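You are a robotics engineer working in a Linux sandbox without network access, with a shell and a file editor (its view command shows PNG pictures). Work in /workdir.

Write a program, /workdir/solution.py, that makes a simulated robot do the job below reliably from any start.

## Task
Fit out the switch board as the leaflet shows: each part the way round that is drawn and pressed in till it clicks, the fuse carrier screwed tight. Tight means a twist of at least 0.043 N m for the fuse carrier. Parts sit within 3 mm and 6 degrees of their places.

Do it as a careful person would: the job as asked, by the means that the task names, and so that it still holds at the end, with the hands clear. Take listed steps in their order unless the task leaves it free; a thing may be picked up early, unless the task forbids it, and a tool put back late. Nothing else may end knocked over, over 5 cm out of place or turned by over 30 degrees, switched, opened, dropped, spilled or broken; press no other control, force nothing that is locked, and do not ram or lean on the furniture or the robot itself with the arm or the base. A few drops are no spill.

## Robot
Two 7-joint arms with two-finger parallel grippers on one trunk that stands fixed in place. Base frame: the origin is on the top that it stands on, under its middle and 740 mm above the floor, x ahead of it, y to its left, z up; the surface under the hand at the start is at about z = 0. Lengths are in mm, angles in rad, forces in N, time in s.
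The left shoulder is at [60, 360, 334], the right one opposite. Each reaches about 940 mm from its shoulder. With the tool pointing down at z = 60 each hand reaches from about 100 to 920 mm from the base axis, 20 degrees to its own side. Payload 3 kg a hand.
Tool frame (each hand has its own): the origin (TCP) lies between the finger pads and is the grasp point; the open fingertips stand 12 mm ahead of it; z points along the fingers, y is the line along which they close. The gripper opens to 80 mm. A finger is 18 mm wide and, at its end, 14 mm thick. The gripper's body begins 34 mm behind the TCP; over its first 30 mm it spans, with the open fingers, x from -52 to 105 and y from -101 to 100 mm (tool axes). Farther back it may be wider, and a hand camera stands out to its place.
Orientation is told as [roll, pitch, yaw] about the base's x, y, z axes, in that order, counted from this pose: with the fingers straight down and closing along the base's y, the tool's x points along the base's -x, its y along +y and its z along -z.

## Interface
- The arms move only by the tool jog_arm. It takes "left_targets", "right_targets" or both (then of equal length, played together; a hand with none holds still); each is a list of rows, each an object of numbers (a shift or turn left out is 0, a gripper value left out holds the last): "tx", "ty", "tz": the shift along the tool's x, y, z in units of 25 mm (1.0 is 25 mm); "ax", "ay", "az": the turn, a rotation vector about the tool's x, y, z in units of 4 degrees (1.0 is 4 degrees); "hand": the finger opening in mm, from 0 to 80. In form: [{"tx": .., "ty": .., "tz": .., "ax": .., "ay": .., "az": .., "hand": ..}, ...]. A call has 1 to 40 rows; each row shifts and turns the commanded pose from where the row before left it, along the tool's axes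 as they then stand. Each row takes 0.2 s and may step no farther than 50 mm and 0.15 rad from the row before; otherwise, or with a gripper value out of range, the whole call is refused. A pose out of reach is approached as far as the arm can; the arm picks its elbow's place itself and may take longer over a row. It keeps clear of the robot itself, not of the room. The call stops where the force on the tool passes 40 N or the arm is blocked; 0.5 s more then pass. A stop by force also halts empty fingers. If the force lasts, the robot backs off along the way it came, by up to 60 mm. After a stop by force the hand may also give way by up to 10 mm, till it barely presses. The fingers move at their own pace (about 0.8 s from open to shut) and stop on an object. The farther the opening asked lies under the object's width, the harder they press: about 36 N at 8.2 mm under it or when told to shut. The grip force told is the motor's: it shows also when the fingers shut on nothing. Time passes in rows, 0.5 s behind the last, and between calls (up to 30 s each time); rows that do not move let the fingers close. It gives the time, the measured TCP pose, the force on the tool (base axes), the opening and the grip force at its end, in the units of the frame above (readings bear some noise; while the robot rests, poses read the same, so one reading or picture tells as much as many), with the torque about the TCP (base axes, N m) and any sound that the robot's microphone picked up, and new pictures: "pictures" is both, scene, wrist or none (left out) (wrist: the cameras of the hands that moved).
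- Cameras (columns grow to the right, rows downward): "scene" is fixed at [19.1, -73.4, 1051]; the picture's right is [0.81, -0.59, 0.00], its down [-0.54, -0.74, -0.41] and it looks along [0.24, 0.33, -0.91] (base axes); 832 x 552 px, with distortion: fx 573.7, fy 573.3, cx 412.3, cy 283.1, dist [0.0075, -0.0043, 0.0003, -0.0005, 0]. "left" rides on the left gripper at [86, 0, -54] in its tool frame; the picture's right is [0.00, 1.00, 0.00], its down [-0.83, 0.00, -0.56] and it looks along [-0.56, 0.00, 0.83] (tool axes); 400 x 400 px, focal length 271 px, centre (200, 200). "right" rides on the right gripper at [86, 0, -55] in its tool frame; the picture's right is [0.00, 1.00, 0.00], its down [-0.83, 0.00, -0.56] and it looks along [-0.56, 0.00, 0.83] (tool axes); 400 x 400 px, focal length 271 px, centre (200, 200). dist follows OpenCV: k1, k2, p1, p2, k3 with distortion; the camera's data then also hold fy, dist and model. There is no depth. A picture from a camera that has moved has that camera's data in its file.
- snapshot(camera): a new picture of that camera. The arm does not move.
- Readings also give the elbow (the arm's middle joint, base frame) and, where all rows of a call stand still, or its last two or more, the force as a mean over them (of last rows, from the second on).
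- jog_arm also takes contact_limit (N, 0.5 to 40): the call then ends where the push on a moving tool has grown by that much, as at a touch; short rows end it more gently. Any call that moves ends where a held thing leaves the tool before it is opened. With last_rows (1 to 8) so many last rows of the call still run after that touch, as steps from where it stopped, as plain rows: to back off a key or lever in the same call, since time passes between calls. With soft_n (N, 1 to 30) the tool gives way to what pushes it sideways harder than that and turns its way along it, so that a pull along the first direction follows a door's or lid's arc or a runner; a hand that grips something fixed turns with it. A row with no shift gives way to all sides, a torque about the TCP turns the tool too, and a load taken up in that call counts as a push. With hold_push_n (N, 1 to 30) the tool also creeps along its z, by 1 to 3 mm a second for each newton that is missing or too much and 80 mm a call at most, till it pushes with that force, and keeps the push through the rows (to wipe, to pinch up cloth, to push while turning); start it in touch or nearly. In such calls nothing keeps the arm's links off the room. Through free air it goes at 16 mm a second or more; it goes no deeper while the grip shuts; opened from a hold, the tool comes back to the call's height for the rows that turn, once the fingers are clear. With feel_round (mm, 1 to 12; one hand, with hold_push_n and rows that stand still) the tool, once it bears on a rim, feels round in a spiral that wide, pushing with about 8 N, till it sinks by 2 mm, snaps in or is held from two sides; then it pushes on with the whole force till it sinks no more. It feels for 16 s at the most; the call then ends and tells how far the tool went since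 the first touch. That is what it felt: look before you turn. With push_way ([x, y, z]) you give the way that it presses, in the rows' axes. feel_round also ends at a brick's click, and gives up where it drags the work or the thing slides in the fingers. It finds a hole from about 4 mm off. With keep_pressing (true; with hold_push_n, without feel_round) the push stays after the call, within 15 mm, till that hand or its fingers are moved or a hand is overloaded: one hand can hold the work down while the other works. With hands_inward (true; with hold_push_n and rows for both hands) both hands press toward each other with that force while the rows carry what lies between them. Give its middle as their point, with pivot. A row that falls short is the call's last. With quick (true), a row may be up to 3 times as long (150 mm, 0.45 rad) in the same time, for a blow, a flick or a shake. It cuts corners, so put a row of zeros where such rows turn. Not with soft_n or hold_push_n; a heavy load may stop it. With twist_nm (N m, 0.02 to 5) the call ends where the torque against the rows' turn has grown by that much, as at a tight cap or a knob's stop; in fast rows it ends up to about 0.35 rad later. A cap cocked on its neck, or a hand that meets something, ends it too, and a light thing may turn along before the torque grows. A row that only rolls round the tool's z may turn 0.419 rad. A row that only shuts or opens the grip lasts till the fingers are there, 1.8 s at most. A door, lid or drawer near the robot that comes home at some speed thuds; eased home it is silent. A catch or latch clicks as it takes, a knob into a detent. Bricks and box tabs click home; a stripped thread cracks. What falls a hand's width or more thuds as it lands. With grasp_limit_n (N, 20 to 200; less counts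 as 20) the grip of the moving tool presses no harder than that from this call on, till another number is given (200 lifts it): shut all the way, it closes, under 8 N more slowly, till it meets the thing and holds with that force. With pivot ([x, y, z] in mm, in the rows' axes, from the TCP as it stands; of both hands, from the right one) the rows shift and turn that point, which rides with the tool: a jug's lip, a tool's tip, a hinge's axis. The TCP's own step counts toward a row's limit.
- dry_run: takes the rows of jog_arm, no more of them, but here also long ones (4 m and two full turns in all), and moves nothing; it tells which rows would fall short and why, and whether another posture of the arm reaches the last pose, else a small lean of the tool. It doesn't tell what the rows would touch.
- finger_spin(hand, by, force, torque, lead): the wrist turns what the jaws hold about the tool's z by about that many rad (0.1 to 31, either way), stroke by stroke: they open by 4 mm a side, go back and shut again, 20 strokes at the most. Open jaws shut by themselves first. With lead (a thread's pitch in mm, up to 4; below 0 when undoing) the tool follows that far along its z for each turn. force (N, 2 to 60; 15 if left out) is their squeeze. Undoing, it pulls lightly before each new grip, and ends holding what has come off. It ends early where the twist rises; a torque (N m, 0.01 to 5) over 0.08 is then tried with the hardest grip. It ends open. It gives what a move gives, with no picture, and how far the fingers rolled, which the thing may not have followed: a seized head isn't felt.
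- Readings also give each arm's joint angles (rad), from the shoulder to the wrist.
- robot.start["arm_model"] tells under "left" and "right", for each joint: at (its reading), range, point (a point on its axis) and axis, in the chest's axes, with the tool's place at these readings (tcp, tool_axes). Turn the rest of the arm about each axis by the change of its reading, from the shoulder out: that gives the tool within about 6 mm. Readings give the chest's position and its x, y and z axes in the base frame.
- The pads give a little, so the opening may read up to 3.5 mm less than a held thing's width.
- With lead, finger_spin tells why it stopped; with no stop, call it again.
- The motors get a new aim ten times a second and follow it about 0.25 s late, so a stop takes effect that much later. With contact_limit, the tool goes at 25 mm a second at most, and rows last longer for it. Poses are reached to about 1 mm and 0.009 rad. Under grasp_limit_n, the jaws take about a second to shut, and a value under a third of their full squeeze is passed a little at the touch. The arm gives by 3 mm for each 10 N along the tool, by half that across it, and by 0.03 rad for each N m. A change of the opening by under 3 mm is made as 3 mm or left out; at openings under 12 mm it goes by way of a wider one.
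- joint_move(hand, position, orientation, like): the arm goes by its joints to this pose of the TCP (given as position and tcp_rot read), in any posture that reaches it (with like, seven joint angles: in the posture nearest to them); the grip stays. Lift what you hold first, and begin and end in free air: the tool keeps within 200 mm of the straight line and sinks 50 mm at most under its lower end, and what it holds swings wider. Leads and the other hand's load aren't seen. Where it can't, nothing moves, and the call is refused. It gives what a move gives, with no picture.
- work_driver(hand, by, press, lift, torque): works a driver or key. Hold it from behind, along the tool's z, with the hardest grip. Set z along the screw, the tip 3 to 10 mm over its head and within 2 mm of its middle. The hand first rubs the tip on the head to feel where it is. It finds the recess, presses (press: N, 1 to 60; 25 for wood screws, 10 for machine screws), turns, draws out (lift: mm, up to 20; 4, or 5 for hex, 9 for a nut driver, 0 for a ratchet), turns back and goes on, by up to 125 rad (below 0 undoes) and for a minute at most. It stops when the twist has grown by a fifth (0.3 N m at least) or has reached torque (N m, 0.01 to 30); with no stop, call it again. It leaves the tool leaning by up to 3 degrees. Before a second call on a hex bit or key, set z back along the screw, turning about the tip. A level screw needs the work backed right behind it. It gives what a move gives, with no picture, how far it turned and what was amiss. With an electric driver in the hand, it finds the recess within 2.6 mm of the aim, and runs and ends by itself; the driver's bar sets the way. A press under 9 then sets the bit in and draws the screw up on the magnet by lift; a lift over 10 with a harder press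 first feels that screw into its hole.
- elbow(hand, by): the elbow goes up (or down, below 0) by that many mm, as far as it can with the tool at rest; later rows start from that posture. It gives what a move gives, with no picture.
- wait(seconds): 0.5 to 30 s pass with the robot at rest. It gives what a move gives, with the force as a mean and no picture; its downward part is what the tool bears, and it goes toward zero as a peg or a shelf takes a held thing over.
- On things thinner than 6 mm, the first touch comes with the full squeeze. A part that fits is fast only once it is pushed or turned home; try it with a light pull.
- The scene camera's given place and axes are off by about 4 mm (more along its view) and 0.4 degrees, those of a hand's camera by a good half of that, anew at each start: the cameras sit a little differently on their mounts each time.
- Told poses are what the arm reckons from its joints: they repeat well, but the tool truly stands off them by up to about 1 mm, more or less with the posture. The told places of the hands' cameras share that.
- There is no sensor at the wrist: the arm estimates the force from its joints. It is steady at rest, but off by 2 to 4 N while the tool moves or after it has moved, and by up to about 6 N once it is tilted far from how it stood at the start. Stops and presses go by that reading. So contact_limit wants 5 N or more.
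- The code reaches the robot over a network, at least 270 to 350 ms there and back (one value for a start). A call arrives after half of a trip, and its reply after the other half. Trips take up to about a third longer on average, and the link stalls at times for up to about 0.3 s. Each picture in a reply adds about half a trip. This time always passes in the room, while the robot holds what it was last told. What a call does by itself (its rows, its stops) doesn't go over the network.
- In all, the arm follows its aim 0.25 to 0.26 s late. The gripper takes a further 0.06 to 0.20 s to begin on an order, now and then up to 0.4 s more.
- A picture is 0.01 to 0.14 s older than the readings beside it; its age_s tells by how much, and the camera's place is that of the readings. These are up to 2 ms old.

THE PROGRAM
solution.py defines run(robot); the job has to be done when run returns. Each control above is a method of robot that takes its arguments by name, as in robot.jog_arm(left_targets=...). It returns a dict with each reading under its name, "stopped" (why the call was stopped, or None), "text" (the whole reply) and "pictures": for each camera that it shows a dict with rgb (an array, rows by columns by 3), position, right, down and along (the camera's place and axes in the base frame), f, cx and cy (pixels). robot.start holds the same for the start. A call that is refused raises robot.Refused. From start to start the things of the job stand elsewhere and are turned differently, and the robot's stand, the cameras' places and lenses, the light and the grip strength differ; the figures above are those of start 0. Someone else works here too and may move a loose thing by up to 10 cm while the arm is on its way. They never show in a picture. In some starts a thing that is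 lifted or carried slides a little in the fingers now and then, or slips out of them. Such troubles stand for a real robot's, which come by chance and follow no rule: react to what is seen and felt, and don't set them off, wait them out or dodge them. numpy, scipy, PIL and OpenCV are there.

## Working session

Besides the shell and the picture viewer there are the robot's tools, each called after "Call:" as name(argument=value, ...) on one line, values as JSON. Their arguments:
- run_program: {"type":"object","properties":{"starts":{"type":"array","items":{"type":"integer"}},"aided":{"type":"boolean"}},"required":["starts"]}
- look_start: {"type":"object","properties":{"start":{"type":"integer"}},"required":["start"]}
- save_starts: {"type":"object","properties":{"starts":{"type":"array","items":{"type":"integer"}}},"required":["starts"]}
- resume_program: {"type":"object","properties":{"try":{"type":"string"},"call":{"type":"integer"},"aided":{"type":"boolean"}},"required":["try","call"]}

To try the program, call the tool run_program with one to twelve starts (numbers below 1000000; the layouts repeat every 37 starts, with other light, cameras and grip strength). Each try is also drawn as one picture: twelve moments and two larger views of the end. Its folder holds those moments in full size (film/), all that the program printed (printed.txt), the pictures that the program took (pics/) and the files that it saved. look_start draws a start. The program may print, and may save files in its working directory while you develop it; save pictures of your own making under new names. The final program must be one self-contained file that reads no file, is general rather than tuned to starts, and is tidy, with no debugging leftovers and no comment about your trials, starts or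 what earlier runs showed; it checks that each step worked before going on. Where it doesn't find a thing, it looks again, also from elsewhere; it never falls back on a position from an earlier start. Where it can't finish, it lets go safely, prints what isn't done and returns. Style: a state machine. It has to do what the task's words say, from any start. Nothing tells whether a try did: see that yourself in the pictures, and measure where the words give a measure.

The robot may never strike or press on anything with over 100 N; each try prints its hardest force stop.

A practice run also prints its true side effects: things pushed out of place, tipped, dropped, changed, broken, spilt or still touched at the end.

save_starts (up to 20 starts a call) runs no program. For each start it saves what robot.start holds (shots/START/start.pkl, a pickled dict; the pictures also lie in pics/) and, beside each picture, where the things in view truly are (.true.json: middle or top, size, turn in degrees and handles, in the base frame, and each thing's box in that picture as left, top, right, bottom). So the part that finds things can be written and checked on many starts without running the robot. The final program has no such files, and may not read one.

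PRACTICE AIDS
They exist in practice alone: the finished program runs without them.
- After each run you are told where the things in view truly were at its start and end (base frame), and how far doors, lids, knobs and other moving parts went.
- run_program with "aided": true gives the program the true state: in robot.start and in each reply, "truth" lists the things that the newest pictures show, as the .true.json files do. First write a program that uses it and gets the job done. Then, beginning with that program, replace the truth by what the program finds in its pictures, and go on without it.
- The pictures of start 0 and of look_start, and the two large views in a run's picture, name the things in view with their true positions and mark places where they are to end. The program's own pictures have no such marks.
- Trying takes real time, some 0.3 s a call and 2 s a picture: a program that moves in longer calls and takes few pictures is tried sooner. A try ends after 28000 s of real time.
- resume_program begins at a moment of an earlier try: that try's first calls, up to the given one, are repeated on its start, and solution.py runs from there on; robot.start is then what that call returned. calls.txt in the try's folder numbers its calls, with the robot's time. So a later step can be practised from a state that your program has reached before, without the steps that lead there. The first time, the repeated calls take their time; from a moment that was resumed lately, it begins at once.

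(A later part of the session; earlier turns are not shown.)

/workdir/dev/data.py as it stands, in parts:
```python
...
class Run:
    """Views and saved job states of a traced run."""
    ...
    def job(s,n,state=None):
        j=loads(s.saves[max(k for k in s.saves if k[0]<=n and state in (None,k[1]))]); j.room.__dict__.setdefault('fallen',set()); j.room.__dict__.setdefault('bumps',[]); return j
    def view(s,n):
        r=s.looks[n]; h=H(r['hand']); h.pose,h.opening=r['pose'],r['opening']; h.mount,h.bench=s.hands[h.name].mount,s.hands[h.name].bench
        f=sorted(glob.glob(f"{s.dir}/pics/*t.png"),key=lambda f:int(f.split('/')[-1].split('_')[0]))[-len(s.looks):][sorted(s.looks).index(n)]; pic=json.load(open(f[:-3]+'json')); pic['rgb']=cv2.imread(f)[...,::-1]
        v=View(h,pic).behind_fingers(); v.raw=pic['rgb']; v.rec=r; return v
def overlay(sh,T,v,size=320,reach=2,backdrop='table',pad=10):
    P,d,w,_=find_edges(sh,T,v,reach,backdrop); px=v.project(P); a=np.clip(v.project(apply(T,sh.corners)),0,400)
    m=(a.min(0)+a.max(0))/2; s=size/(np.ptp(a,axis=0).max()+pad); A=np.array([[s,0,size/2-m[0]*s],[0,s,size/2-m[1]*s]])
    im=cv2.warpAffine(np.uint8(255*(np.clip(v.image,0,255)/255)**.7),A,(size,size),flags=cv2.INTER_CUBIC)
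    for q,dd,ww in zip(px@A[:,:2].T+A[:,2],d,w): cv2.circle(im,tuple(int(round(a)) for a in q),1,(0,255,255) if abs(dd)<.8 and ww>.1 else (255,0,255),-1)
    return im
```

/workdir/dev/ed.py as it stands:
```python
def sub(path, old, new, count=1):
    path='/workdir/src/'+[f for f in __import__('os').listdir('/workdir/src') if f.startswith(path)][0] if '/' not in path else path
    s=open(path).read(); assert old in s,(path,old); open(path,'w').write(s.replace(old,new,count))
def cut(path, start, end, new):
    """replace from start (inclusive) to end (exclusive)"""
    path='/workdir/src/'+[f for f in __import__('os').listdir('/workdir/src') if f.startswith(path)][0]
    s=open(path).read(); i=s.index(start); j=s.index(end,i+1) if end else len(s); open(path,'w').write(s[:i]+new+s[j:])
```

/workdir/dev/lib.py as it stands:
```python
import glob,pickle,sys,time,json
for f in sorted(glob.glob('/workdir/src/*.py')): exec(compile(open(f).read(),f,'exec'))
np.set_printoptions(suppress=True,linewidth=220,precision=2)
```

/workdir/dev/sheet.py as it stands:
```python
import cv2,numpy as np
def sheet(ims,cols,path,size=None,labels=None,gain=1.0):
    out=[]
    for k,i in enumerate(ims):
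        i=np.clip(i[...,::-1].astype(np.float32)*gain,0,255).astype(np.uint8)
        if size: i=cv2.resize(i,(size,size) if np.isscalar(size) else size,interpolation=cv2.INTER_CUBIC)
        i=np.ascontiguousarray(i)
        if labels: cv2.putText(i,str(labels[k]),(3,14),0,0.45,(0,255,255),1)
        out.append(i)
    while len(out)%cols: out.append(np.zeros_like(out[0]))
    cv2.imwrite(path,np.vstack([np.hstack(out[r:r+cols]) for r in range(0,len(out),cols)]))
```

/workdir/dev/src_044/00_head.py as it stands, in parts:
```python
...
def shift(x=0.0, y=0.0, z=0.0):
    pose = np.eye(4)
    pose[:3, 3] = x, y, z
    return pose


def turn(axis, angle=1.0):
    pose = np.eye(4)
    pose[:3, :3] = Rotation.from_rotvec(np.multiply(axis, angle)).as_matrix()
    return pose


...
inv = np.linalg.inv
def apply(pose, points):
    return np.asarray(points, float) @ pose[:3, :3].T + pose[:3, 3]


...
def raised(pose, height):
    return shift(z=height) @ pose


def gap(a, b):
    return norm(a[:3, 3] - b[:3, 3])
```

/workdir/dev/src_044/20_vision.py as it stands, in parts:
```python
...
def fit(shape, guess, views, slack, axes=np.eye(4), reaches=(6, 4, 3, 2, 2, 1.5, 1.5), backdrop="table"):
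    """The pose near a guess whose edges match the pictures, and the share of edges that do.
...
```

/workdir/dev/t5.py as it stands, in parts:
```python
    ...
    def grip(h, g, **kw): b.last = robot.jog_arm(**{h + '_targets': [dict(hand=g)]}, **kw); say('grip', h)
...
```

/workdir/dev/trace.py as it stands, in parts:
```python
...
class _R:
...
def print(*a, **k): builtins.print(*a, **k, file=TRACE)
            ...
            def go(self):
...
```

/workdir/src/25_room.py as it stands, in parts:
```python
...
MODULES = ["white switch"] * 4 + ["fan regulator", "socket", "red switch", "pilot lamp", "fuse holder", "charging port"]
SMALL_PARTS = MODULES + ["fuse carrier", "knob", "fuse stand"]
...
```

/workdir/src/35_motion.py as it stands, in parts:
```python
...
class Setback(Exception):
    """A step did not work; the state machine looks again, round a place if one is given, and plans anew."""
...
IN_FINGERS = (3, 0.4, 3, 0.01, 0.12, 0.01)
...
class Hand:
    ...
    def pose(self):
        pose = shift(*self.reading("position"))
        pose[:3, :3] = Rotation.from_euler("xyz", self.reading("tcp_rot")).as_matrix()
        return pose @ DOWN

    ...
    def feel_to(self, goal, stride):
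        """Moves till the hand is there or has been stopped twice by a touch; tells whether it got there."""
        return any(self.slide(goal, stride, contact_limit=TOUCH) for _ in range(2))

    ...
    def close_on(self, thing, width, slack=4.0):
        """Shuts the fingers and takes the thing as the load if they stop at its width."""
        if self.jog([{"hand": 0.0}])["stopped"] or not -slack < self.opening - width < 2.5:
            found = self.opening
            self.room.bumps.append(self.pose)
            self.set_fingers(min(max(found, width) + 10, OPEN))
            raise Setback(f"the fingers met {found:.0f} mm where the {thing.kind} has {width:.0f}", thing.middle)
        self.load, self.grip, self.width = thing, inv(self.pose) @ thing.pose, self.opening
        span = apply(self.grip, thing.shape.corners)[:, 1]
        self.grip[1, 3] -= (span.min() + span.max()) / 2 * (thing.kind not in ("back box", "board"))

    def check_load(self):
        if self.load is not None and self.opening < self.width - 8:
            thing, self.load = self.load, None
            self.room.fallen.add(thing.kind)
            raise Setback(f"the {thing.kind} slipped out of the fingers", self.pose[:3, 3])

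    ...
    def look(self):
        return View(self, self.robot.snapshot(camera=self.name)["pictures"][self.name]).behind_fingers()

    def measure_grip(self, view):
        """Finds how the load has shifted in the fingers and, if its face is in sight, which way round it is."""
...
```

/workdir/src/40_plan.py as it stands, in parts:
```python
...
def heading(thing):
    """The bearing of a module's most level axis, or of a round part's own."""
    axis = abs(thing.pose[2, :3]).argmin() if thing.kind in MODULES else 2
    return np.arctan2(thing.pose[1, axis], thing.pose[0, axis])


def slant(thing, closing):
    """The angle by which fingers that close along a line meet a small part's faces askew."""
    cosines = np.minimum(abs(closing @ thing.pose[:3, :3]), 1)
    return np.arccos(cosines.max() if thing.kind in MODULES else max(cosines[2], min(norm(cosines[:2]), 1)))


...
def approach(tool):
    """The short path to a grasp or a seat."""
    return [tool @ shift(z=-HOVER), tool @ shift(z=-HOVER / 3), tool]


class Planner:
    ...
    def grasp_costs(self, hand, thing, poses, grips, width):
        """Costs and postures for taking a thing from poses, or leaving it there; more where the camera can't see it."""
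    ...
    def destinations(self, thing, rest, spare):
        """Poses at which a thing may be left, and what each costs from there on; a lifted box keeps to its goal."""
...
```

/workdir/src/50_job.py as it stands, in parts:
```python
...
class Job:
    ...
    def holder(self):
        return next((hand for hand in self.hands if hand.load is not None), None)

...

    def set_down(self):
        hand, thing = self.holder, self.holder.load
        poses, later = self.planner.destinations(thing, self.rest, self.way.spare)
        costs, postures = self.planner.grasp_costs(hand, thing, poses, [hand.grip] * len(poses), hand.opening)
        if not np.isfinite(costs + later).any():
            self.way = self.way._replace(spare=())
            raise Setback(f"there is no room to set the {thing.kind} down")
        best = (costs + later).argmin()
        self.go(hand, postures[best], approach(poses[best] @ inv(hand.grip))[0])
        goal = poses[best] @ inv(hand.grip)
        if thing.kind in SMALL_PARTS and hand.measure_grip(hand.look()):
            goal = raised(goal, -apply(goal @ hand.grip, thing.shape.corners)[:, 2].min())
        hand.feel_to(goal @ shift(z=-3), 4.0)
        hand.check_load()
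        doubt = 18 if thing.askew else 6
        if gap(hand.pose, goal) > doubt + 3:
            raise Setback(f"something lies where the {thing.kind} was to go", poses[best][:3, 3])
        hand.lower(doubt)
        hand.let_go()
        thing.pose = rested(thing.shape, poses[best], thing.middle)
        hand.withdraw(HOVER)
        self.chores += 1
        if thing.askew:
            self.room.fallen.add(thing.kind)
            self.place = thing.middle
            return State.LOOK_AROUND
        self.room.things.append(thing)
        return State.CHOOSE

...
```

```bash
cd /workdir && cat src/25_room.py
```

```text
# ----------------------------------------------------------------------------
# What lies on the bench
# ----------------------------------------------------------------------------

class Obstacle:
    """A box with rounded edges."""

    def __init__(self, pose, half, rounding=0.0):
        self.pose, self.half, self.rounding = pose, np.asarray(half, float), rounding

    @classmethod
    def between(cls, low, high, rounding=0.0, pose=np.eye(4)):
        return cls(pose @ shift(*np.add(low, high) / 2), np.subtract(high, low) / 2, rounding)

    def distance(self, points):
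        beyond = abs((points - self.pose[:3, 3]) @ self.pose[:3, :3]) - self.half
        return norm(np.maximum(beyond, 0)) + np.minimum(beyond.max(-1), 0) - self.rounding

    def hides(self, points, eye):
        """Whether it stands between the eye and each point."""
        start, half = apply(inv(self.pose), eye), self.half + 0.8 * self.rounding
        rays = (points - eye) @ self.pose[:3, :3] + 1e-9
        near, far = (-start - np.sign(rays) * half) / rays, (-start + np.sign(rays) * half) / rays
        return np.maximum(near.max(-1), 0) < np.minimum(far.min(-1), 1)

    def corners(self):
        return apply(self.pose, np.array(list(itertools.product((-1, 1), repeat=3))) * self.half)


def robot_body(shoulders):
    """The camera mast and the arms' feet, with the berth that the robot gives them."""
    parts = [Obstacle.between((0, 0, -50), (0, 0, 20), 52), Obstacle.between((-80, -25, 85), (70, 25, 106), 2),
             Obstacle.between((-2000, -20, 100), (15, 20, 2000), 14)]
    for x, y, _ in shoulders:
        parts += [Obstacle.between((x, y, 58), (x, y, 220), 101),
                  Obstacle.between((x - 150, y - 92, -50), (x + 25, y + 92, 22), 4),
                  Obstacle.between((x - 150, y - 70, 0), (x, y + 70, 130), 14)]
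    return parts


def leaflet(foot, width=420.0):
    """An A3 sheet that leans back from the middle of its foot."""
    return Obstacle.between((0, -width / 2, -170), (300, width / 2, 0), pose=foot @ turn(Y, -63.5 * DEG))


class Thing:
    """One part of the job, and where it was seen last.

    It is sure once its face has been seen from near by, and askew if it lies or leans on something else.
    """

    def __init__(self, kind, pose):
        self.kind, self.shape, self.pose, self.sure, self.askew = kind, SHAPES[kind], pose, False, False

    @property
    def middle(self):
        return apply(self.pose, self.shape.middle)

    def obstacle(self):
        return Obstacle.between(self.shape.low, self.shape.high, pose=self.pose)

    def pieces(self):
        return [Obstacle.between(points.min(0), points.max(0), pose=self.pose) for points, _ in self.shape.solids]

    def follow(self, views, least):
        """Refines its pose; tells whether the pictures show it there."""
        guess = self.pose if self.askew else rested(self.shape, self.pose, self.middle)
        slack, backdrop = ((3, 3, 2, 0.04, 0.04, 0.1), None) if self.askew else (ON_BENCH, "table")
        options = {"reaches": (8, 6, 4, 3, 2, 1.5, 1.5), "backdrop": backdrop}
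        pose, match = fit(self.shape, guess, views, slack, **options)
        if self.kind in BIG_PARTS[1:] and match < 0.68:
            slots_off = [guess, *[pose @ shift(k * PITCH) for k in (-2, -1, 1, 2)]]
            pose, match = best_fit(self.shape, slots_off, views, slack, **options)
        if self.kind in SMALL_PARTS and not self.askew:
            _, match, pose = max(examine(lookalikes(self.kind), pose, views).values(), key=lambda found: found.match)
            pose = nearest([pose @ spin for spin in spins(4)], guess)
        if match > least:
            self.pose = pose
        return match > least


Finding = collections.namedtuple("Finding", "score match pose")
ON_BENCH, ANYHOW = (6, 6, 0.3, 0.002, 0.002, 0.2), (6, 6, 6, 0.2, 0.2, 0.2)
BIG_PARTS = ["back box", "grid plate", "board"]
MODULES = ["white switch"] * 4 + ["fan regulator", "socket", "red switch", "pilot lamp", "fuse holder", "charging port"]
SMALL_PARTS = MODULES + ["fuse carrier", "knob", "fuse stand"]
LOOKALIKES = [("white switch", "pilot lamp"), ("socket", "fan regulator"), ("red switch",), ("charging port",),
              ("fuse holder",), ("knob",), ("fuse carrier",), ("fuse stand",)]
MODULE_RESTS = [np.eye(4), turn(Y, -86 * DEG), turn(X, 83 * DEG), turn(X, np.pi)]
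WAYS_ROUND = {"socket": 4, "fan regulator": 4, "white switch": 2, "red switch": 2, "fuse holder": 2}
RESTS = {"knob": [np.eye(4), turn(Y, -np.pi / 2)], "fuse carrier": [turn(Y, -np.pi / 2), turn(X, np.pi)],
         "fuse stand": [np.eye(4)]}


def lookalikes(kind):
    return next((group for group in LOOKALIKES if kind in group), ())


def rested(shape, rotation, place):
    """The pose of a shape, turned so, that lies on the bench with its middle over a place."""
    x, y, _ = apply(rotation, shape.middle)
    return shift(place[0] - x, place[1] - y, -apply(rotation, shape.corners)[:, 2].min()) @ rotation


def spins(count):
    return [turn(Z, 2 * np.pi * k / count) for k in range(count)]


def nearest(poses, other):
    """The pose that is turned most like another."""
    return min(poses, key=lambda pose: norm(twist(pose, other)[3:]))


def tell_apart(kinds, pose, views, surround=0.0):
    """For each of some parts with one outline: (score, quality, pose) of the way round that fits best."""
    guesses = [(kind, pose @ spin) for kind in kinds for spin in spins(WAYS_ROUND.get(kind, 1))]
    scores, areas = rate_guesses([(SHAPES[kind], pose) for kind, pose in guesses], views, 0.6, surround)
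    return {guesses[i][0]: (scores[i, 0], scores[i, 0] / areas[i], guesses[i][1]) for i in np.argsort(scores[:, 0])}


def face_match(shape, pose, view):
    """How well the markings on a module's face match a picture, whatever shadows lie on it: from -1 to 1."""
    x, y = np.meshgrid(np.arange(shape.low[0] + 2, shape.high[0] - 2, 0.5), np.arange(-20.5, 20.6, 0.5))
    points, eye = np.stack([x, y, np.full_like(x, FLANGE)], -1), apply(inv(pose), view.eye)
    paints = shape.cast(eye, points.reshape(-1, 3) - eye)[1]
    drawn = np.reshape([PAINTS[paint][0] for paint in paints], points.shape)
    shown, seen = view.tints_at(apply(pose, points))
    details = [gaussian_filter(tint, (1, 1, 0)) - gaussian_filter(tint, (12, 12, 0)) for tint in (drawn, shown)]
    drawn, shown = (unit((detail[seen] * (0.5, 1, 1)).ravel()) for detail in details)
    return drawn @ shown


def bore_down(pose, views):
    """The knob's pose, turned end for end if need be so that its black bore lies in its underside."""
    rings = np.array([disc(diameter, 0, 0)[:16] for diameter in (3, 17)])
    vote, flipped = 0.0, pose @ shift(z=15) @ turn(X, np.pi)
    for view, (side, underside) in itertools.product(views, ((1, pose), (-1, flipped))):
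        tint, seen = view.tints_at(apply(underside, rings))
        facing = max(-underside[:3, 2] @ unit(view.eye - underside[:3, 3]) - 0.2, 0)
        vote += side * seen.all() * facing * (np.diff(np.median(tint[..., 0], 1))[0] - 0.25) / gap(view.camera, pose)
    return pose if vote >= 0 else rested(SHAPES["knob"], flipped, apply(pose, 7.5 * Z))


def along_fuse(pose, views):
    """The carrier's pose, turned about its cap if need be to where the pictures show the fuse's thin grey streak."""
    cap, votes = shift(*apply(pose, 7.5 * Z)), np.zeros(72)
    poses = np.array([cap @ spin @ inv(cap) @ pose for spin in spins(len(votes))])
    fuses = np.array([apply(each, np.outer(np.arange(-19.5, -3, 1.5), Z)) for each in poses])
    for view in views:
        beside = 6 * unit(np.cross(poses[:, None, :3, 2], fuses - view.eye))
        tint, seen = (np.array(lines) for lines in zip(*[view.tints_at(fuses + k * beside) for k in (0, -1, 1)]))
        grey = tint[..., 2] - tint[..., 1]
        votes += (np.clip(grey[0] - np.maximum(grey[1:].max(0), -0.1) - 0.04, 0, 0.25) * seen.all(0)).sum(1)
    return poses[votes.argmax()] if votes.max() > 1.5 * votes[0] + 0.2 else pose


def examine(kinds, guess, views, surround=0.0):
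    """For each of some parts with one outline: how its paints and its edges match, and its pose."""
    findings = {}
    guess = along_fuse(guess, views) if "fuse carrier" in kinds else guess
    for kind, (score, quality, pose) in tell_apart(kinds, guess, views, surround).items():
        shape = SHAPES[kind]
        pose = rested(shape, pose, apply(pose, shape.middle))
        pose, support = fit(shape, pose, views, ON_BENCH, reaches=(4, 3, 2, 1.5, 1.5))
        findings[kind] = Finding(score * (1 + support), min(1.25 * support, (support + quality) / 2),
                                 bore_down(pose, views) if kind == "knob" else pose)
    return findings


def identify(place, views, span=15.0):
    """What may lie near a place: the best finding for each kind of part."""
    steps = np.arange(-span - 16, span + 17, 2.0)
    patch = np.stack(np.broadcast_arrays(place[0] + steps, place[1] + steps[:, None], 12.0), -1)
    seen = [view.tints_at(patch) for view in views]
    area = {paint: 4 * max(((likeness(tint, paint) > np.maximum(likeness(tint, "table"), 0.3)) & clear).sum()
                           for tint, clear in seen) for paint in PAINTS}
    guesses = []
    for group in LOOKALIKES:
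        shape = SHAPES[group[0]]
        if all(area[paint] > least for paint, least in shape.telltales.items()):
            for rest in RESTS.get(group[0], MODULE_RESTS):
                yaws = np.arange(0, 180 if abs(rest[2, 2]) > 0.9 else 360, 15) * DEG
                guesses += [(group, rested(shape, turn(Z, yaw) @ rest, place)) for yaw in yaws]
    if not guesses:
        return {}
    steps = np.arange(-span, span + 1, 2.0)
    offsets = np.array([(x, y, 0) for x in steps for y in steps])
    scores, areas = rate_guesses([(SHAPES[group[0]], pose) for group, pose in guesses], views, 1.8, 0.6, offsets)
    best, results = scores.max(1) * (scores.max(1) > np.maximum(0.7 * scores.max(), 0.15 * areas)), {}
    for _ in range(4):
        i = best.argmax()
        if best[i] <= 0:
            break
        group, pose = guesses[i]
        for k, (kinds, other) in enumerate(guesses):
            if kinds == group and np.allclose(other[2], pose[2]):
                best[k] *= 0.9 if norm(twist(other, pose)[3:]) > 0.6 else 0
        pose = shift(*offsets[scores[i].argmax()]) @ pose
        pose, _ = fit(SHAPES[group[0]], pose, views, ON_BENCH, reaches=(4, 3, 2))
        for kind, found in examine(group, pose, views, 0.6).items():
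            if found.score > results.get(kind, (0,))[0]:
                results[kind] = found
    return results


def identify_askew(kind, place, views):
    """The best finding for a part that lies anyhow near a place."""
    shape, ranks = SHAPES[kind], np.arange(100)
    rotations = [turn(Z, 2.4 * k) @ turn(Y, np.arccos(1 - (k + 0.5) / 50)) @ turn(Z, spin * DEG)
                 for k in ranks for spin in (range(0, 180, 20) if kind in MODULES else [0])]
    guesses = [(shape, shift(*place) @ rotation @ shift(*-shape.middle)) for rotation in rotations]
    offsets = np.array(list(itertools.product(np.arange(-12, 13, 3.0), repeat=3)))
    scores, _ = rate_guesses(guesses, views, 2.0, 0.4, offsets)
    fits = [fit(shape, shift(*offsets[scores[i].argmax()]) @ guesses[i][1], views, ANYHOW, backdrop=None)
            for i in np.argsort(-scores.max(1))[:16]]
    scores, areas = rate_guesses([(shape, pose) for pose, _ in fits], views, 0.8, 0.4)
    return max((Finding(score * support, (support + score / area) / 2, pose)
                for (pose, support), score, area in zip(fits, scores[:, 0], areas)), key=lambda found: found.score)


def best_of(results):
    return max(results, key=lambda kind: results[kind][0])


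class Chart:
    """Pictures laid flat on a level plane over the bench."""

    CELL = 3.0
    XS, YS = np.arange(-30, 720, CELL), np.arange(-500, 960, CELL)

    def __init__(self, views, height, screens=()):
        self.points = np.stack(np.broadcast_arrays(self.XS[:, None], self.YS, height), -1)
        self.tints, self.seen = (np.array(layers) for layers in zip(*[view.tints_at(self.points) for view in views]))
        for view, seen in zip(views, self.seen):
            behind = view.eye + (self.points - view.eye) * view.eye[2] / (view.eye[2] - height)
            for screen in screens:
                seen[seen] = ~screen.hides(behind[seen], view.eye)
        self.known = self.seen.any(0)

    def like(self, paint):
        values = np.zeros(self.seen.shape, np.float32)
        values[self.seen] = likeness(self.tints[self.seen], paint)
        return values

    def mean(self, values):
        return np.float32((values * self.seen).sum(0) / np.maximum(self.seen.sum(0), 1))

    def values_at(self, values, points):
        return sample(np.float32(values), (points[..., 1::-1] - (self.YS[0], self.XS[0])) / self.CELL)

    def bare(self):
        """Where any picture shows the bench."""
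        table = self.like("table")
        shares = table / np.maximum(np.maximum(table, self.like("tan")), 0.4)
        return np.max([cv2.GaussianBlur(share, (0, 0), 0.8) for share in shares], 0) > 0.6

    def search(self, values, pattern, radius, yaws):
        """The best match of a turned pattern at each cell, from -1 to 1, and its turn."""
        steps = np.arange(-int(radius / self.CELL), int(radius / self.CELL) + 1) * self.CELL
        x, y = np.meshgrid(steps, steps, indexing="ij")
        scores = []
        for yaw in yaws:
            weights = np.float32(pattern(x * np.cos(yaw) + y * np.sin(yaw), y * np.cos(yaw) - x * np.sin(yaw)))
            weights /= 2 * np.where(weights > 0, weights[weights > 0].sum(), -weights[weights < 0].sum())
            scores.append(cv2.filter2D(np.float32(values), -1, weights, borderType=cv2.BORDER_CONSTANT))
        return np.max(scores, 0), yaws[np.argmax(scores, 0)]

    def peaks(self, scores, least, apart):
        """Cells of the best scores, best first."""
        scores = scores.copy()
        while scores.max() > least:
            cell = np.unravel_index(scores.argmax(), scores.shape)
            yield cell
            scores[norm(self.points - self.points[cell]) < apart] = least


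def beyond_plate(u, v):
    return np.maximum(abs(u) - PLATE_SIZE[0] / 2, abs(v) - PLATE_SIZE[1] / 2)


def agreement(shape, pose, views):
    """The share of a big part's edges that show near a pose, where each picture may be a little off."""
    supports = [fit(shape, pose, [view], (2, 2, 0.3, 0.002, 0.002, 0.005), reaches=(4, 3, 2, 1.5))[1] for view in views]
    return np.average(supports, weights=[1 + view.shows(apply(pose, shape.corners)).sum() for view in views])


def locate(shape, chart, values, pattern, views, height, tilts=(np.eye(4),), slack=ON_BENCH):
    """The pose of the box, the plate or the board among the likely places in a chart, or None."""
    scores, yaws = chart.search(values, pattern, 135, np.arange(0, 180, 3) * DEG)
    found = []
    for cell in itertools.islice(chart.peaks(scores, 0.1, 15), 4):
< truncated lines 292-308 >
    return locate(SHAPES["back box"], chart, (2.0 * shaded - 1) * chart.known, rim, views, 0)


def find_plate(shape, views, height, **options):
    """Finds the plate, loose or fitted, by its grey face at this height."""
    chart, top = Chart(views, height), DECK * (shape is not SHAPES["grid plate"])

    def face(u, v):
        beyond = beyond_plate(u, v)
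        slots = (abs(abs(v) - ROW) < BODY_LENGTH / 2) & (abs(u) < 3 * PITCH)
        return np.where(beyond < 0, ~slots, -1.0 * (beyond < 10))

    grey = (chart.tints[..., 0] > -0.1) & (chart.tints[..., 1] - chart.tints[..., 2] < -0.28)
    pose = locate(shape, chart, chart.mean(2.0 * grey - 1), face, views, height - top, **options)
    return None if pose is None else arrow_way(raised(pose, top), views) @ shift(z=-top)


def find_loose_plate(views):
    """Finds the plate on the bench, or else lying or leaning on the box."""
    shape, thick = SHAPES["grid plate"], PLATE_THICK + RIM
    tilts = [turn(X, a * DEG) @ turn(Y, b * DEG) for a in (-14, 0, 14) for b in (-14, 0, 14)]
    searches = itertools.chain([find_plate(shape, views, thick)], (
        find_plate(shape, views, thick + lift, tilts=tilts, slack=ANYHOW) for lift in (BOX_HEIGHT, 30, 12)))
    return next((pose for pose in searches if pose is not None), None)


def arrow_way(pose, views):
    """The plate's pose, turned if need be so that its y runs the way of the arrow: the head is the wider end."""
    x, y = np.meshgrid(np.arange(-10, 10.1, 0.5), np.arange(-8, 8.1, 0.5))
    points = np.stack([x, y, np.full_like(x, PRINT / 2)], -1)
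    arrow = 1.0 * (SHAPES["grid plate"].colour_at(points.reshape(-1, 3)) == "red").reshape(x.shape)
    vote = 0.0
    for view in views:
        tint, seen = view.tints_at(apply(pose, points))
        vote += seen.all() * (tint[..., 1] * (arrow - arrow[::-1])).sum() / gap(view.camera, pose) ** 3
    return pose if vote >= 0 else pose @ turn(Z, np.pi)


class Room:
    """What stands where, and how far the board is fitted out."""

    def __init__(self, shoulders, camera):
        self.body = robot_body(shoulders)
        self.walls = [Obstacle.between((725, -2000, 0), (2000, 2000, 2000)), Obstacle(shift(*camera), (0, 0, 0), 90),
                      Obstacle.between((-2000, -2000, 0), (2000, -610, 2000)),
                      Obstacle.between((-2000, -2000, 0), (-350, 2000, 2000))]
        self.leaflets = [leaflet(shift(440), 3000)]
        self.neighbour = Obstacle.between((0, -600, 0), (725, 2000, 115))
        self.edge = self.base = None
        self.things, self.clutter, self.bumps, self.fallen = [], [], [], set()
        self.done = 0

    @property
    def steps(self):
        """The leaflet's steps that are still to do."""
        return STEPS[self.done:]

    def furniture(self):
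        return self.body + self.walls + self.leaflets + [self.neighbour] + self.clutter

    def obstacles(self, ignore=()):
        """All that is in the way; piece by piece if a thing that lies on something else is to be taken."""
        finely = any(thing.askew for thing in ignore)
        return self.furniture() + [box for thing in self.things if thing not in ignore
                                   for box in (thing.pieces() if finely else [thing.obstacle()])]

    def chart_furniture(self, views):
        """Finds the leaflets and the edge to the neighbouring bench."""
        chart = Chart(views, 0.0, self.body + [thing.obstacle() for thing in self.things])
        bare = chart.bare()
        shares = bare.sum(0) / np.maximum(chart.known.sum(0), 1)
        ends = chart.YS[(shares < 0.12) & (chart.known.sum(0) > 60) & (chart.YS > 300)]
        self.edge = edge = ends[0] if len(ends) else chart.YS[-1]
        self.neighbour = Obstacle.between((0, edge + 46, 0), (725, 2000, 115))
        self.leaflets = [leaflet(shift(430, edge + 1100), 2000)]

        def foot(u, v):
            before, beside = (u < 0) & (u > -15), (u > 0) & (u < 70) & (abs(v) < 240)
            return np.where(abs(v) < 210, ((u > 0) & (u < 50)) - 1.0 * before, -0.7 * beside)

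        chart.known[:, chart.YS > edge - 10] = False
        scores, yaws = chart.search(chart.known * (1 - 2.0 * bare), foot, 240, np.arange(-8, 8.1, 1) * DEG)
        seen = cv2.blur(np.float32(chart.known), (int(420 / chart.CELL), 3), borderType=cv2.BORDER_CONSTANT)
        scores *= (abs(chart.points[..., 0] - 500) < 110) * (chart.points[..., 1] < edge) / np.maximum(seen, 0.3) ** 0.5
        offsets = np.arange(-450, 451, chart.CELL)
        band = np.stack(np.broadcast_arrays(np.arange(8, 40, chart.CELL)[:, None], offsets, 0.0), -1)
        for cell in chart.peaks(scores, 0.36, 400):
            line = shift(*chart.points[cell]) @ turn(Z, yaws[cell])
            covered = chart.values_at(chart.known * (1 - 4.0 * bare), apply(line, band)).mean(0)
            fits = np.convolve(covered, np.ones(int(420 / chart.CELL)), "same") - abs(offsets) / 200
            self.leaflets.append(leaflet(line @ shift(y=offsets[fits.argmax()])))

    def screens(self):
        """What may hide a small part from a camera."""
        return self.body + self.leaflets + [thing.obstacle() for thing in self.things if thing.kind in BIG_PARTS]

    def in_sight(self, place, views, count):
        """The nearest of the pictures that show a place and its surroundings."""
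        ring = place + 22 * np.array([X, -X, Y, -Y, 0.5 * Z])
        ranked = []
        for view in views:
            free = view.shows(ring) & ~np.any([screen.hides(ring, view.eye) for screen in self.screens()], 0)
            if free[-1] and free.sum() >= 3:
                ranked.append((norm(view.eye - place) + 150 * (~free).sum(), view))
        return [view for _, view in sorted(ranked, key=lambda pair: pair[0])[:count]]

    def past_screens(self, view, thing):
        """A picture without the big things that hide some of a small one."""
        corners = thing.obstacle().corners()
        return view.behind(*[other.obstacle().corners() for other in self.things if other.kind in BIG_PARTS
                             and other is not thing and other.obstacle().hides(corners, view.eye).sum() > 1
                             and thing.kind in SMALL_PARTS])

    def read_face(self, thing, view):
        """Settles a module's kind and way round by its face; a lookalike that bore that name takes the other."""
        wanted = [step.kind for step in self.steps]
        readings = [(face_match(SHAPES[kind], thing.pose @ spin, view), kind, thing.pose @ spin)
                    for kind in lookalikes(thing.kind) if kind in wanted and kind in MODULES
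                    for spin in spins(WAYS_ROUND.get(kind, 1))]
        match, kind, pose = max(readings, key=lambda reading: reading[0], default=(0, None, None))
        if match > 0.5:
            twins = [other for other in self.things if other.kind == kind != thing.kind]
            if len(twins) >= wanted.count(kind):
                other = min(twins, key=lambda twin: twin.sure)
                other.kind, other.shape, other.sure = thing.kind, thing.shape, False
            thing.kind, thing.shape, thing.pose, thing.sure = kind, SHAPES[kind], pose, True

    def plausible(self, results):
        """Those findings that match well enough and lie in nothing else."""
        return {kind: found for kind, found in results.items() if found.match > 0.4 and all(
            screen.distance(Thing(kind, found.pose).middle) + screen.rounding / 4 > 3 for screen in self.screens())}

    def near(self, place):
        """The things that may have been moved from, or to, a place; all of them if none is given."""
        return [thing for thing in self.things if place is None or thing.obstacle().distance(place) < 120]

    def find_big_parts(self, views, held, place=None):
        """Follows the box and the plate, or the board that they make, and looks for them afresh where that fails."""
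        joined = self.base is not None and self.base.kind == "board"
        for kind in ["board"] if joined else BIG_PARTS[:2]:
            thing = next((thing for thing in self.things + held if thing.kind == kind), None)
            if thing is not None:
                good = [view for view in views if view.shows(apply(thing.pose, thing.shape.corners)).mean() > 0.5]
                if thing not in self.near(place) or not good or thing.follow(good, 0.5):
                    continue
            if kind == "back box":
                pose = find_box(views)
            else:
                pose = find_plate(self.base.shape, views, DECK) if joined else find_loose_plate(views)
            if pose is None:
                continue
            if thing is None:
                thing = self.base if joined else Thing(kind, pose)
                self.things.append(thing)
            thing.pose = nearest([pose @ spin for spin in spins(2)], thing.pose) if self.done > 1 else pose
            thing.askew = abs(pose - rested(thing.shape, pose, thing.middle)).max() > 4 or pose[2, 2] < 0.999
            self.base = self.base if kind == "grid plate" else thing

    def find_small_parts(self, views, held, place=None):
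        """Drops the parts that are gone from their places and looks for all that are missing."""
        for thing in self.near(place):
            good = [view for view in self.in_sight(thing.middle, views, 3) if norm(view.eye - thing.middle) < 400]
            if thing.kind in SMALL_PARTS and good and not thing.follow(good, 0.33):
                doubted = place is not None and norm((thing.middle - place)[:2]) < 30
                if doubted or any(view.shows_bench(thing.middle) for view in good):
                    self.things.remove(thing)
        others = self.chart_parts(views, self.missing(held), place)
        for kind in self.fallen & set(self.missing(held)):
            self.find_fallen(kind, views)
        return others

    def missing(self, held):
        known = collections.Counter(each.kind for each in self.things + held + STEPS[:self.done])
        return list((collections.Counter(SMALL_PARTS) - known).elements())

    def find_fallen(self, kind, views):
        """Looks for a part in any pose on or beside the other things, where its paints show unexplained."""
        views = [view.against(self.things, self.furniture()) for view in views]
        spans = (20, 670), (-480, self.edge), (6, 96)
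        points = np.stack(np.meshgrid(*[np.arange(*span, 4.0) for span in spans]), -1)
        flat, votes = points.reshape(len(points), -1, 3), np.zeros(points.shape[:3], np.float32)
        for view in views:
            alike = np.max([likeness(view.tints(), paint) for paint in SHAPES[kind].telltales], 0)
            strange, pixels = np.float32(alike > view.explained + 0.1), view.project(flat)
            seen = (sample(view.open, pixels) > 0.99) & (sample(view.depth, pixels) > norm(flat - view.eye))
            votes += (seen * (sample(strange, pixels) - 0.35)).reshape(votes.shape)
        votes = gaussian_filter(votes, 1.5)
        points, votes = points[votes > 0.2], votes[votes > 0.2]
        votes *= np.min([thing.obstacle().distance(points) for thing in self.things], 0) < 22
        for box in self.furniture() + [thing.obstacle() for thing in self.things if thing.kind in SMALL_PARTS]:
            votes[box.distance(points) < 4] = 0
        findings = []
        while len(findings) < 5 and votes.any():
            place = points[votes.argmax()]
            votes[norm(points - place) < 22] = 0
            near = [view for view in views if view.shows(place[None])[0]
                    and sample(view.depth, view.project(place[None, None]))[0, 0] > norm(place - view.eye)]
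            if len(near) > 1:
                findings.append(identify_askew(kind, place, sorted(near, key=lambda view: norm(place - view.eye))[:3]))
        findings = [found for found in findings if found.match > 0.4 and self.has_space(Thing(kind, found.pose))]
        found = max(findings, key=lambda found: found.score, default=None)
        if found:
            self.things.append(Thing(kind, found.pose))
            self.things[-1].askew = True

    def has_space(self, thing):
        """Whether a thing would stick neither in the bench nor in another."""
        spokes = apply(thing.pose, thing.shape.bulk) - thing.middle
        core = thing.middle + np.vstack([share * spokes for share in (0, 0.4, 0.75)])
        return core[:, 2].min() > 0 and all((other.shape.colour_at(apply(inv(other.pose), core)) == "table").all()
                                            for other in self.things)

    def chart_parts(self, views, kinds, place=None):
        """Adds those of the wanted small parts that the pictures show; gives the boxes round all else."""
        chart = Chart(views, 10.0, self.screens())
        x, y = chart.points[..., 0], chart.points[..., 1]
        taken = chart.known & ~chart.bare() & (y < self.edge - 5) & (x > 20) & (x < 670)
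        for thing in self.things:
            taken &= thing.obstacle().distance(chart.points) > 8
        blobs = cv2.GaussianBlur(np.float32(taken), (0, 0), 2.5) - 0.6 * cv2.GaussianBlur(np.float32(taken), (0, 0), 9)
        blobs *= (y > -420) & (place is None or norm(chart.points - place) < 260)
        sightings = []
        for cell in chart.peaks(blobs, 0.12, 34):
            near = self.in_sight(chart.points[cell], views, 3)
            results = self.plausible(identify(chart.points[cell], near)) if near else {}
            if results:
                kind = best_of(results)
                sightings.append((results[kind].score, Thing(kind, results[kind].pose).middle, results))
        places, distinct = [thing.middle for thing in self.things], []
        for _, middle, results in sorted(sightings, key=lambda sighting: -sighting[0]):
            if all(norm(middle - other) > 28 for other in places):
                places.append(middle)
                distinct.append(results)
        values = np.array([[results[kind].score * results[kind].match ** 2 if kind in results else 0 for kind in kinds]
                           for results in distinct]).reshape(len(distinct), len(kinds))
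        for i, j in zip(*linear_sum_assignment(values, maximize=True)):
            if values[i, j] > 0:
                self.things.append(Thing(kinds[j], distinct[i][kinds[j]].pose))
                taken &= self.things[-1].obstacle().distance(chart.points) > 12
                self.clutter = [box for box in self.clutter if box.distance(self.things[-1].middle) > 0
                                or box.half.max() > 40 or kinds[j] in self.fallen]
        count, labels = cv2.connectedComponents(cv2.morphologyEx(np.uint8(taken), cv2.MORPH_OPEN, np.ones((3, 3))))
        boxes = [cv2.minAreaRect(np.float32(chart.points[labels == label][:, :2])) for label in range(1, count)]
        return [Obstacle(shift(*middle) @ turn(Z, angle * DEG), (*np.add(size, 4) / 2, 22))
                for middle, size, angle in boxes]
```

```bash
cd /workdir && python3 - <<'EOF'
exec(open('dev/ed.py').read())
sub('35','''        self.load, self.grip, self.width = thing, inv(self.pose) @ thing.pose, self.opening
''','''        closing = self.pose[:3, 1]
        if thing.kind in MODULES and self.opening < np.ptp(apply(thing.pose, thing.shape.corners) @ closing) - 3:
            thing.pose = squared(thing, closing)
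        self.load, self.grip, self.width = thing, inv(self.pose) @ thing.pose, self.opening
''')
sub('40','''def slant(thing, closing):''','''def squared(thing, closing):
    """A module's pose once fingers that close along a level line have turned it flat against their pads."""
    skew = (np.arctan2(closing[1], closing[0]) - heading(thing) + np.pi / 4) % (np.pi / 2) - np.pi / 4
    return shift(*thing.middle) @ turn(Z, skew) @ shift(*-thing.middle) @ thing.pose


def slant(thing, closing):''')
cut('50','    def set_down(self):','        if gap(hand.pose, goal) > doubt + 3','''    def set_down(self):
        hand, thing = self.holder, self.holder.load
        poses, later = self.planner.destinations(thing, self.rest, self.way.spare)
        costs, postures = self.planner.grasp_costs(hand, thing, [raised(pose, min(self.setbacks, 6)) for pose in poses],
                                                   [hand.grip] * len(poses), hand.opening)
        if not np.isfinite(costs + later).any():
            self.way = self.way._replace(spare=())
            raise Setback(f"there is no room to set the {thing.kind} down")
        best = (costs + later).argmin()
        goal = poses[best] @ inv(hand.grip)
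        self.go(hand, postures[best], approach(goal)[0])
        if thing.kind in SMALL_PARTS:
            thing.askew |= not hand.measure_grip(hand.look())
            goal = raised(goal, -apply(goal @ hand.grip, thing.shape.corners)[:, 2].min())
        hand.feel_to(goal @ shift(z=-3), 4.0)
        hand.check_load()
        doubt = 18 if thing.askew or self.looked else 6
''')
EOF
cat > dev/t_a.py <<'EOF'
exec(open('dev/data.py').read())
r=Run('053_start168')
j=r.job(219,'SET_DOWN'); h=j.holder; t=h.load
tool=t.pose@inv(h.grip)
t.pose=squared(t,tool[:3,1]); h.grip=inv(tool)@t.pose
span=apply(h.grip,t.shape.corners)[:,1]; h.grip[1,3]-=(span.min()+span.max())/2
print(h.grip)
v=r.view(221)
print(h.measure_grip(v)); print(h.grip, t.middle)
print(fit(t.shape,t.pose,[v],IN_FINGERS,v.tool,backdrop=None)[1])
cv2.imwrite('/tmp/a.png',overlay(t.shape,t.pose,v,backdrop=None)[...,::-1])
EOF
python3 dev/t_a.py; python3 dev/show.py 053_start165 | cut -c1-200 | tail -20; ls runs/053_start165/film
```

```text
[[ 0.   -1.    0.   -0.97]
 [-0.07  0.    1.    3.96]
 [-1.   -0.   -0.07  6.35]
 [ 0.    0.    0.    1.  ]]
True
[[-0.07 -1.   -0.03  2.68]
 [-0.06 -0.02  1.    4.16]
 [-1.    0.07 -0.06  9.47]
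 [ 0.    0.    0.    1.  ]] [ 445.67 -149.31   77.99]
0.6412213740458015
#403  #403 follow red switch False [0.04 0.92 0.1 ] [0. 0. 0.] 0.0 []
#403 FETCH: the red switch is not where it was
  Re Lo
#412  #412 follow red switch False [0.07 0.88 0.08] [0. 0. 0.] 0.0 []
  Fe Se Fe Ha In Ve:swit Fe Ha In Ve:lamp Fe Se
#518  #518 jog_arm stopped in row 15 (left hand): the held thing left the tool; the commanded pose is now the {} F [-0.1, 1.6, 1.7] w 8.8
#519 SET_DOWN: the fuse holder slipped out of the fingers
  Re Lo
#520 CHOOSE: no fuse holder is in sight
  Re Su
#538  #538 joint_move stopped (left hand): the held thing left the tool; the commanded pose is now the measured {'heard': 'thud'} F [2.3, 1.5, -0.2] w 0.0
#538 SURVEY: the left arm was stopped: stopped (left hand): the held thing left the tool; the commanded pose is now the measured one
  Re Lo Fe Se
#556  #556 POSTURE [ 0.45 0.69 -0.01 1.72 0.36 1.31 -2.76] [0.173, 0.195, 0.258, 1.969, 0.288, 1.539, -2.66]
#556  #556 joint_move stopped (right hand): the held thing left the tool; the commanded pose is now the measured {'heard': 'thud'} F [0.6, 1.2, 2.0] w 0.0
#556 SET_DOWN: the fuse holder slipped out of the fingers
  Re Lo Fe Se Lo Fe Ha In
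#613  #613 POSTURE [-0.33 -0.01 0.73 2.54 0.4 1.06 -2.12] [0.028, -0.012, 0.37, 2.543, 0.394, 1.054, -2.11]
  Ve:hold Fe Se Fe Ha In Ve:port Fe Se Fe Ha In Sc Ve:carr Fe In Ve:knob Fi
#774 END #775 1734s fitted 13 cpu 359
00_0s.png
01_49s.png
02_104s.png
03_193s.png
04_326s.png
05_419s.png
06_586s.png
07_726s.png
08_999s.png
09_1367s.png
10_1518s.png
11_1734s.png
```

```bash
cd /workdir && grep -n "" runs/053_start165/trace.txt | awk -F: '1' | sed -n '/#50[0-9] .*FETCH/,/#600/p' | cut -c1-250 | head -70
```

```text
254:#505 1087s FETCH fuse holder
255:   #510 follow fuse holder True [ 0.81 -0.62  0.8 ] [ 0.14 -0.69  0.64] 0.3 [('fuse holder', [-0.5, 0.5, 0.1], 1.0, 86)]
256:   #512 follow fuse holder True [ 0.84 -0.42  0.84] [0.05 0.02 0.04] 0.1 [('fuse holder', [-0.5, 0.5, 0.0], 1.0, 86)]
257:#515 1112s SET_DOWN fuse holder
258:   #517 grip [0.61] [-0.91 -0.51  1.38] [-0.87 -0.78  0.42]
259:   #518 jog_arm stopped in row 15 (left hand): the held thing left the tool; the commanded pose is now the {} F [-0.1, 1.6, 1.7] w 8.8
260:   #519 jog_arm stopped in row 3 (left hand): the force on the tool changed by as much as was asked; the c {} F [-0.2, 1.3, 1.6] w 8.8
261:SET_DOWN: the fuse holder slipped out of the fingers
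262:#519 1120s RECOVER fuse holder
263:#520 1123s LOOK_AROUND fuse holder
264:   things fuse stand 263,485; charging port 195,189; knob 231,362; fuse carrier 431,40; board 318,48 clutter 15
265:CHOOSE: no fuse holder is in sight
266:#528 1142s RECOVER fuse holder
267:#528 1142s SURVEY fuse holder
268:   #538 joint_move stopped (left hand): the held thing left the tool; the commanded pose is now the measured  {'heard': 'thud'} F [2.3, 1.5, -0.2] w 0.0
269:SURVEY: the left arm was stopped: stopped (left hand): the held thing left the tool; the commanded pose is now the measured one
270:#538 1177s RECOVER fuse holder
271:#538 1177s LOOK_AROUND fuse holder
272:   things fuse stand 263,485; charging port 195,189; knob 231,362; fuse carrier 431,40; board 319,49; fuse holder 393,237 clutter 15
273:   way 3.4 fuse holder [393. 237.  16.] right SET_DOWN tilt 33 w 48.0 cpu 6.5
274:#546 1193s FETCH fuse holder
275:   #549 follow fuse holder True [ 1.  -0.8  1. ] [ 0.06 -0.22  0.36] 0.5 [('fuse holder', [-0.1, -0.1, -0.1], 142.0, 180)]
276:   #551 follow fuse holder True [ 0.82 -0.8   0.82] [ 0.06  0.08 -0.06] 0.1 [('fuse holder', [-0.1, -0.2, -0.0], 142.0, 180)]
277:#554 1215s SET_DOWN fuse holder
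278:   #556 POSTURE [ 0.45  0.69 -0.01  1.72  0.36  1.31 -2.76] [0.173, 0.195, 0.258, 1.969, 0.288, 1.539, -2.66]
279:   #556 joint_move stopped (right hand): the held thing left the tool; the commanded pose is now the measured {'heard': 'thud'} F [0.6, 1.2, 2.0] w 0.0
280:SET_DOWN: the fuse holder slipped out of the fingers
281:#556 1220s RECOVER fuse holder
282:#556 1220s LOOK_AROUND fuse holder
283:   things fuse stand 263,485; charging port 195,189; knob 231,362; fuse carrier 431,40; board 319,48; fuse holder 626,-141 clutter 15
284:   way 8.1 fuse holder [ 626. -141.   16.] right SET_DOWN tilt 53 w 52.0 cpu 6.5
285:#568 1247s FETCH fuse holder
286:   #572 follow fuse holder True [ 0.85 -0.77  0.85] [-1.06  0.65  0.03] 0.2 [('fuse holder', [-0.4, -0.4, -0.0], 156.0, 180)]
287:   #574 follow fuse holder True [ 0.87 -0.82  0.87] [-0.09  0.1   0.14] 0.1 [('fuse holder', [-0.3, -0.5, -0.2], 156.0, 180)]
288:#577 1279s SET_DOWN fuse holder
289:   #581 grip [0.18 0.75 0.02] [-0.74  0.08  0.3 ] [-0.22 -2.48  0.19]
290:   #583 jog_arm stopped in row 5 (right hand): the force on the tool changed by as much as was asked; the  {} F [-0.1, 1.5, 2.5] w 42.4
291:#585 1297s LOOK_AROUND fuse holder
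292:   things fuse stand 263,485; charging port 195,188; knob 231,362; fuse carrier 431,40; board 319,49; fuse holder 316,234 clutter 15
293:   way 1.4 fuse holder [317. 235.  10.] right HAND_OVER tilt 0 w 40.0 cpu 0.1
294:#591 1309s FETCH fuse holder
295:   #594 follow fuse holder True [ 0.85 -0.92  0.85] [ 0.34 -0.01  0.3 ] 0.2 [('fuse holder', [0.1, 0.0, 0.2], 34.0, 86)]
296:   #596 follow fuse holder True [ 0.75 -0.88  0.76] [ 0.17  0.05 -0.14] 0.1 [('fuse holder', [-0.1, 0.0, 0.3], 34.0, 86)]
297:#599 1324s HAND_OVER fuse holder
298:   #601 grip [0.98] [-1.21  0.08  0.56] [-0.09 -1.7  -0.07]
299:   #611 grip [ 0.82 -0.31  0.01] [ 0.31 -0.56 -0.51] [-0.04  0.02 -0.07]
300:   fits [ 0.98  0.8   0.71  0.82 -0.31  0.01]
301:#611 1346s INSERT fuse holder
302:   #613 POSTURE [-0.33 -0.01  0.73  2.54  0.4   1.06 -2.12] [0.028, -0.012, 0.37, 2.543, 0.394, 1.054, -2.11]
303:   #617 grip [ 0.75 -0.83  0.01] [0.56 0.42 0.13] [-0.34 -1.34 -0.03]
304:   #617 follow board True [0.75] [ 0.57 -0.87  0.23] 0.1 [('wooden back box', [-1.0, -0.1, -14.8], -90.0, 0), ('grid plate', [-1.0, -0.1, 10.2], 90.0, 0)]
305:   #619 grip [ 0.86 -0.83  0.  ] [-0.3  -0.43 -0.52] [-0.19  0.05 -0.13]
306:   #619 follow board True [0.66 0.66 0.29 0.33 0.38 0.27] [-0.34  0.14 -0.1 ] 0.0 [('wooden back box', [-0.7, -0.2, -14.7], -90.0, 0), ('grid plate', [-0.7, -0.2, 10.3], 90.0, 0)]
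307:   #621 jog_arm stopped in row 8 (left hand): the force on the tool changed by as much as was asked; the c {} F [-0.5, 2.3, 0.4] w 45.8
308:   entered [ 0.64  0.45  4.36 -0.    0.    0.  ]
309:   #625 jog_arm None {'heard': 'snap'} F [0.6, 4.7, 19.7] w 45.8
310:   pressed [ 0.43  0.62  0.56  0.    0.01 -0.  ] snap
311:#628 1378s VERIFY fuse holder
312:   #629 follow board True [0.71] [ 0.37 -0.03  0.04] 0.1 [('wooden back box', [-1.0, -0.2, -14.7], -90.0, 0), ('grid plate', [-1.0, -0.2, 10.3], 90.0, 0)]
313:   seen 0.66 [ 0.03 -0.17  1.35  0.    0.    0.  ] True
314:   way 2.4 charging port [195. 189.  11.] right SET_DOWN tilt 0 w 48.0 cpu 2.0
315:#629 1378s FETCH charging port
316:   #636 follow charging port True [ 0.66 -0.87  0.66] [-0.19  0.23  0.06] 0.3 [('charging port', [0.0, -0.2, 0.2], 115.0, 86)]
317:   #638 follow charging port True [ 0.57 -0.7   0.56] [ 0.02  0.13 -0.14] 0.1 [('charging port', [0.0, -0.4, 0.4], 115.0, 86)]
318:#641 1408s SET_DOWN charging port
319:   #644 grip [0.62] [-0.47 -0.22  0.39] [-0.05  1.19  0.11]
320:   #646 jog_arm stopped in row 5 (right hand): the force on the tool changed by as much as was asked; the  {} F [-0.4, -1.2, 4.1] w 45.5
321:   way 0.4 charging port [490. -50.  11.] left HAND_OVER tilt 0 w 40.0 cpu 0.1
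322:#648 1424s FETCH charging port
323:   #654 follow charging port True [ 0.96 -0.81  0.96] [ 0.8  -0.02 -0.  ] 0.1 [('charging port', [-0.6, 0.1, 0.1], 26.0, 86)]
```

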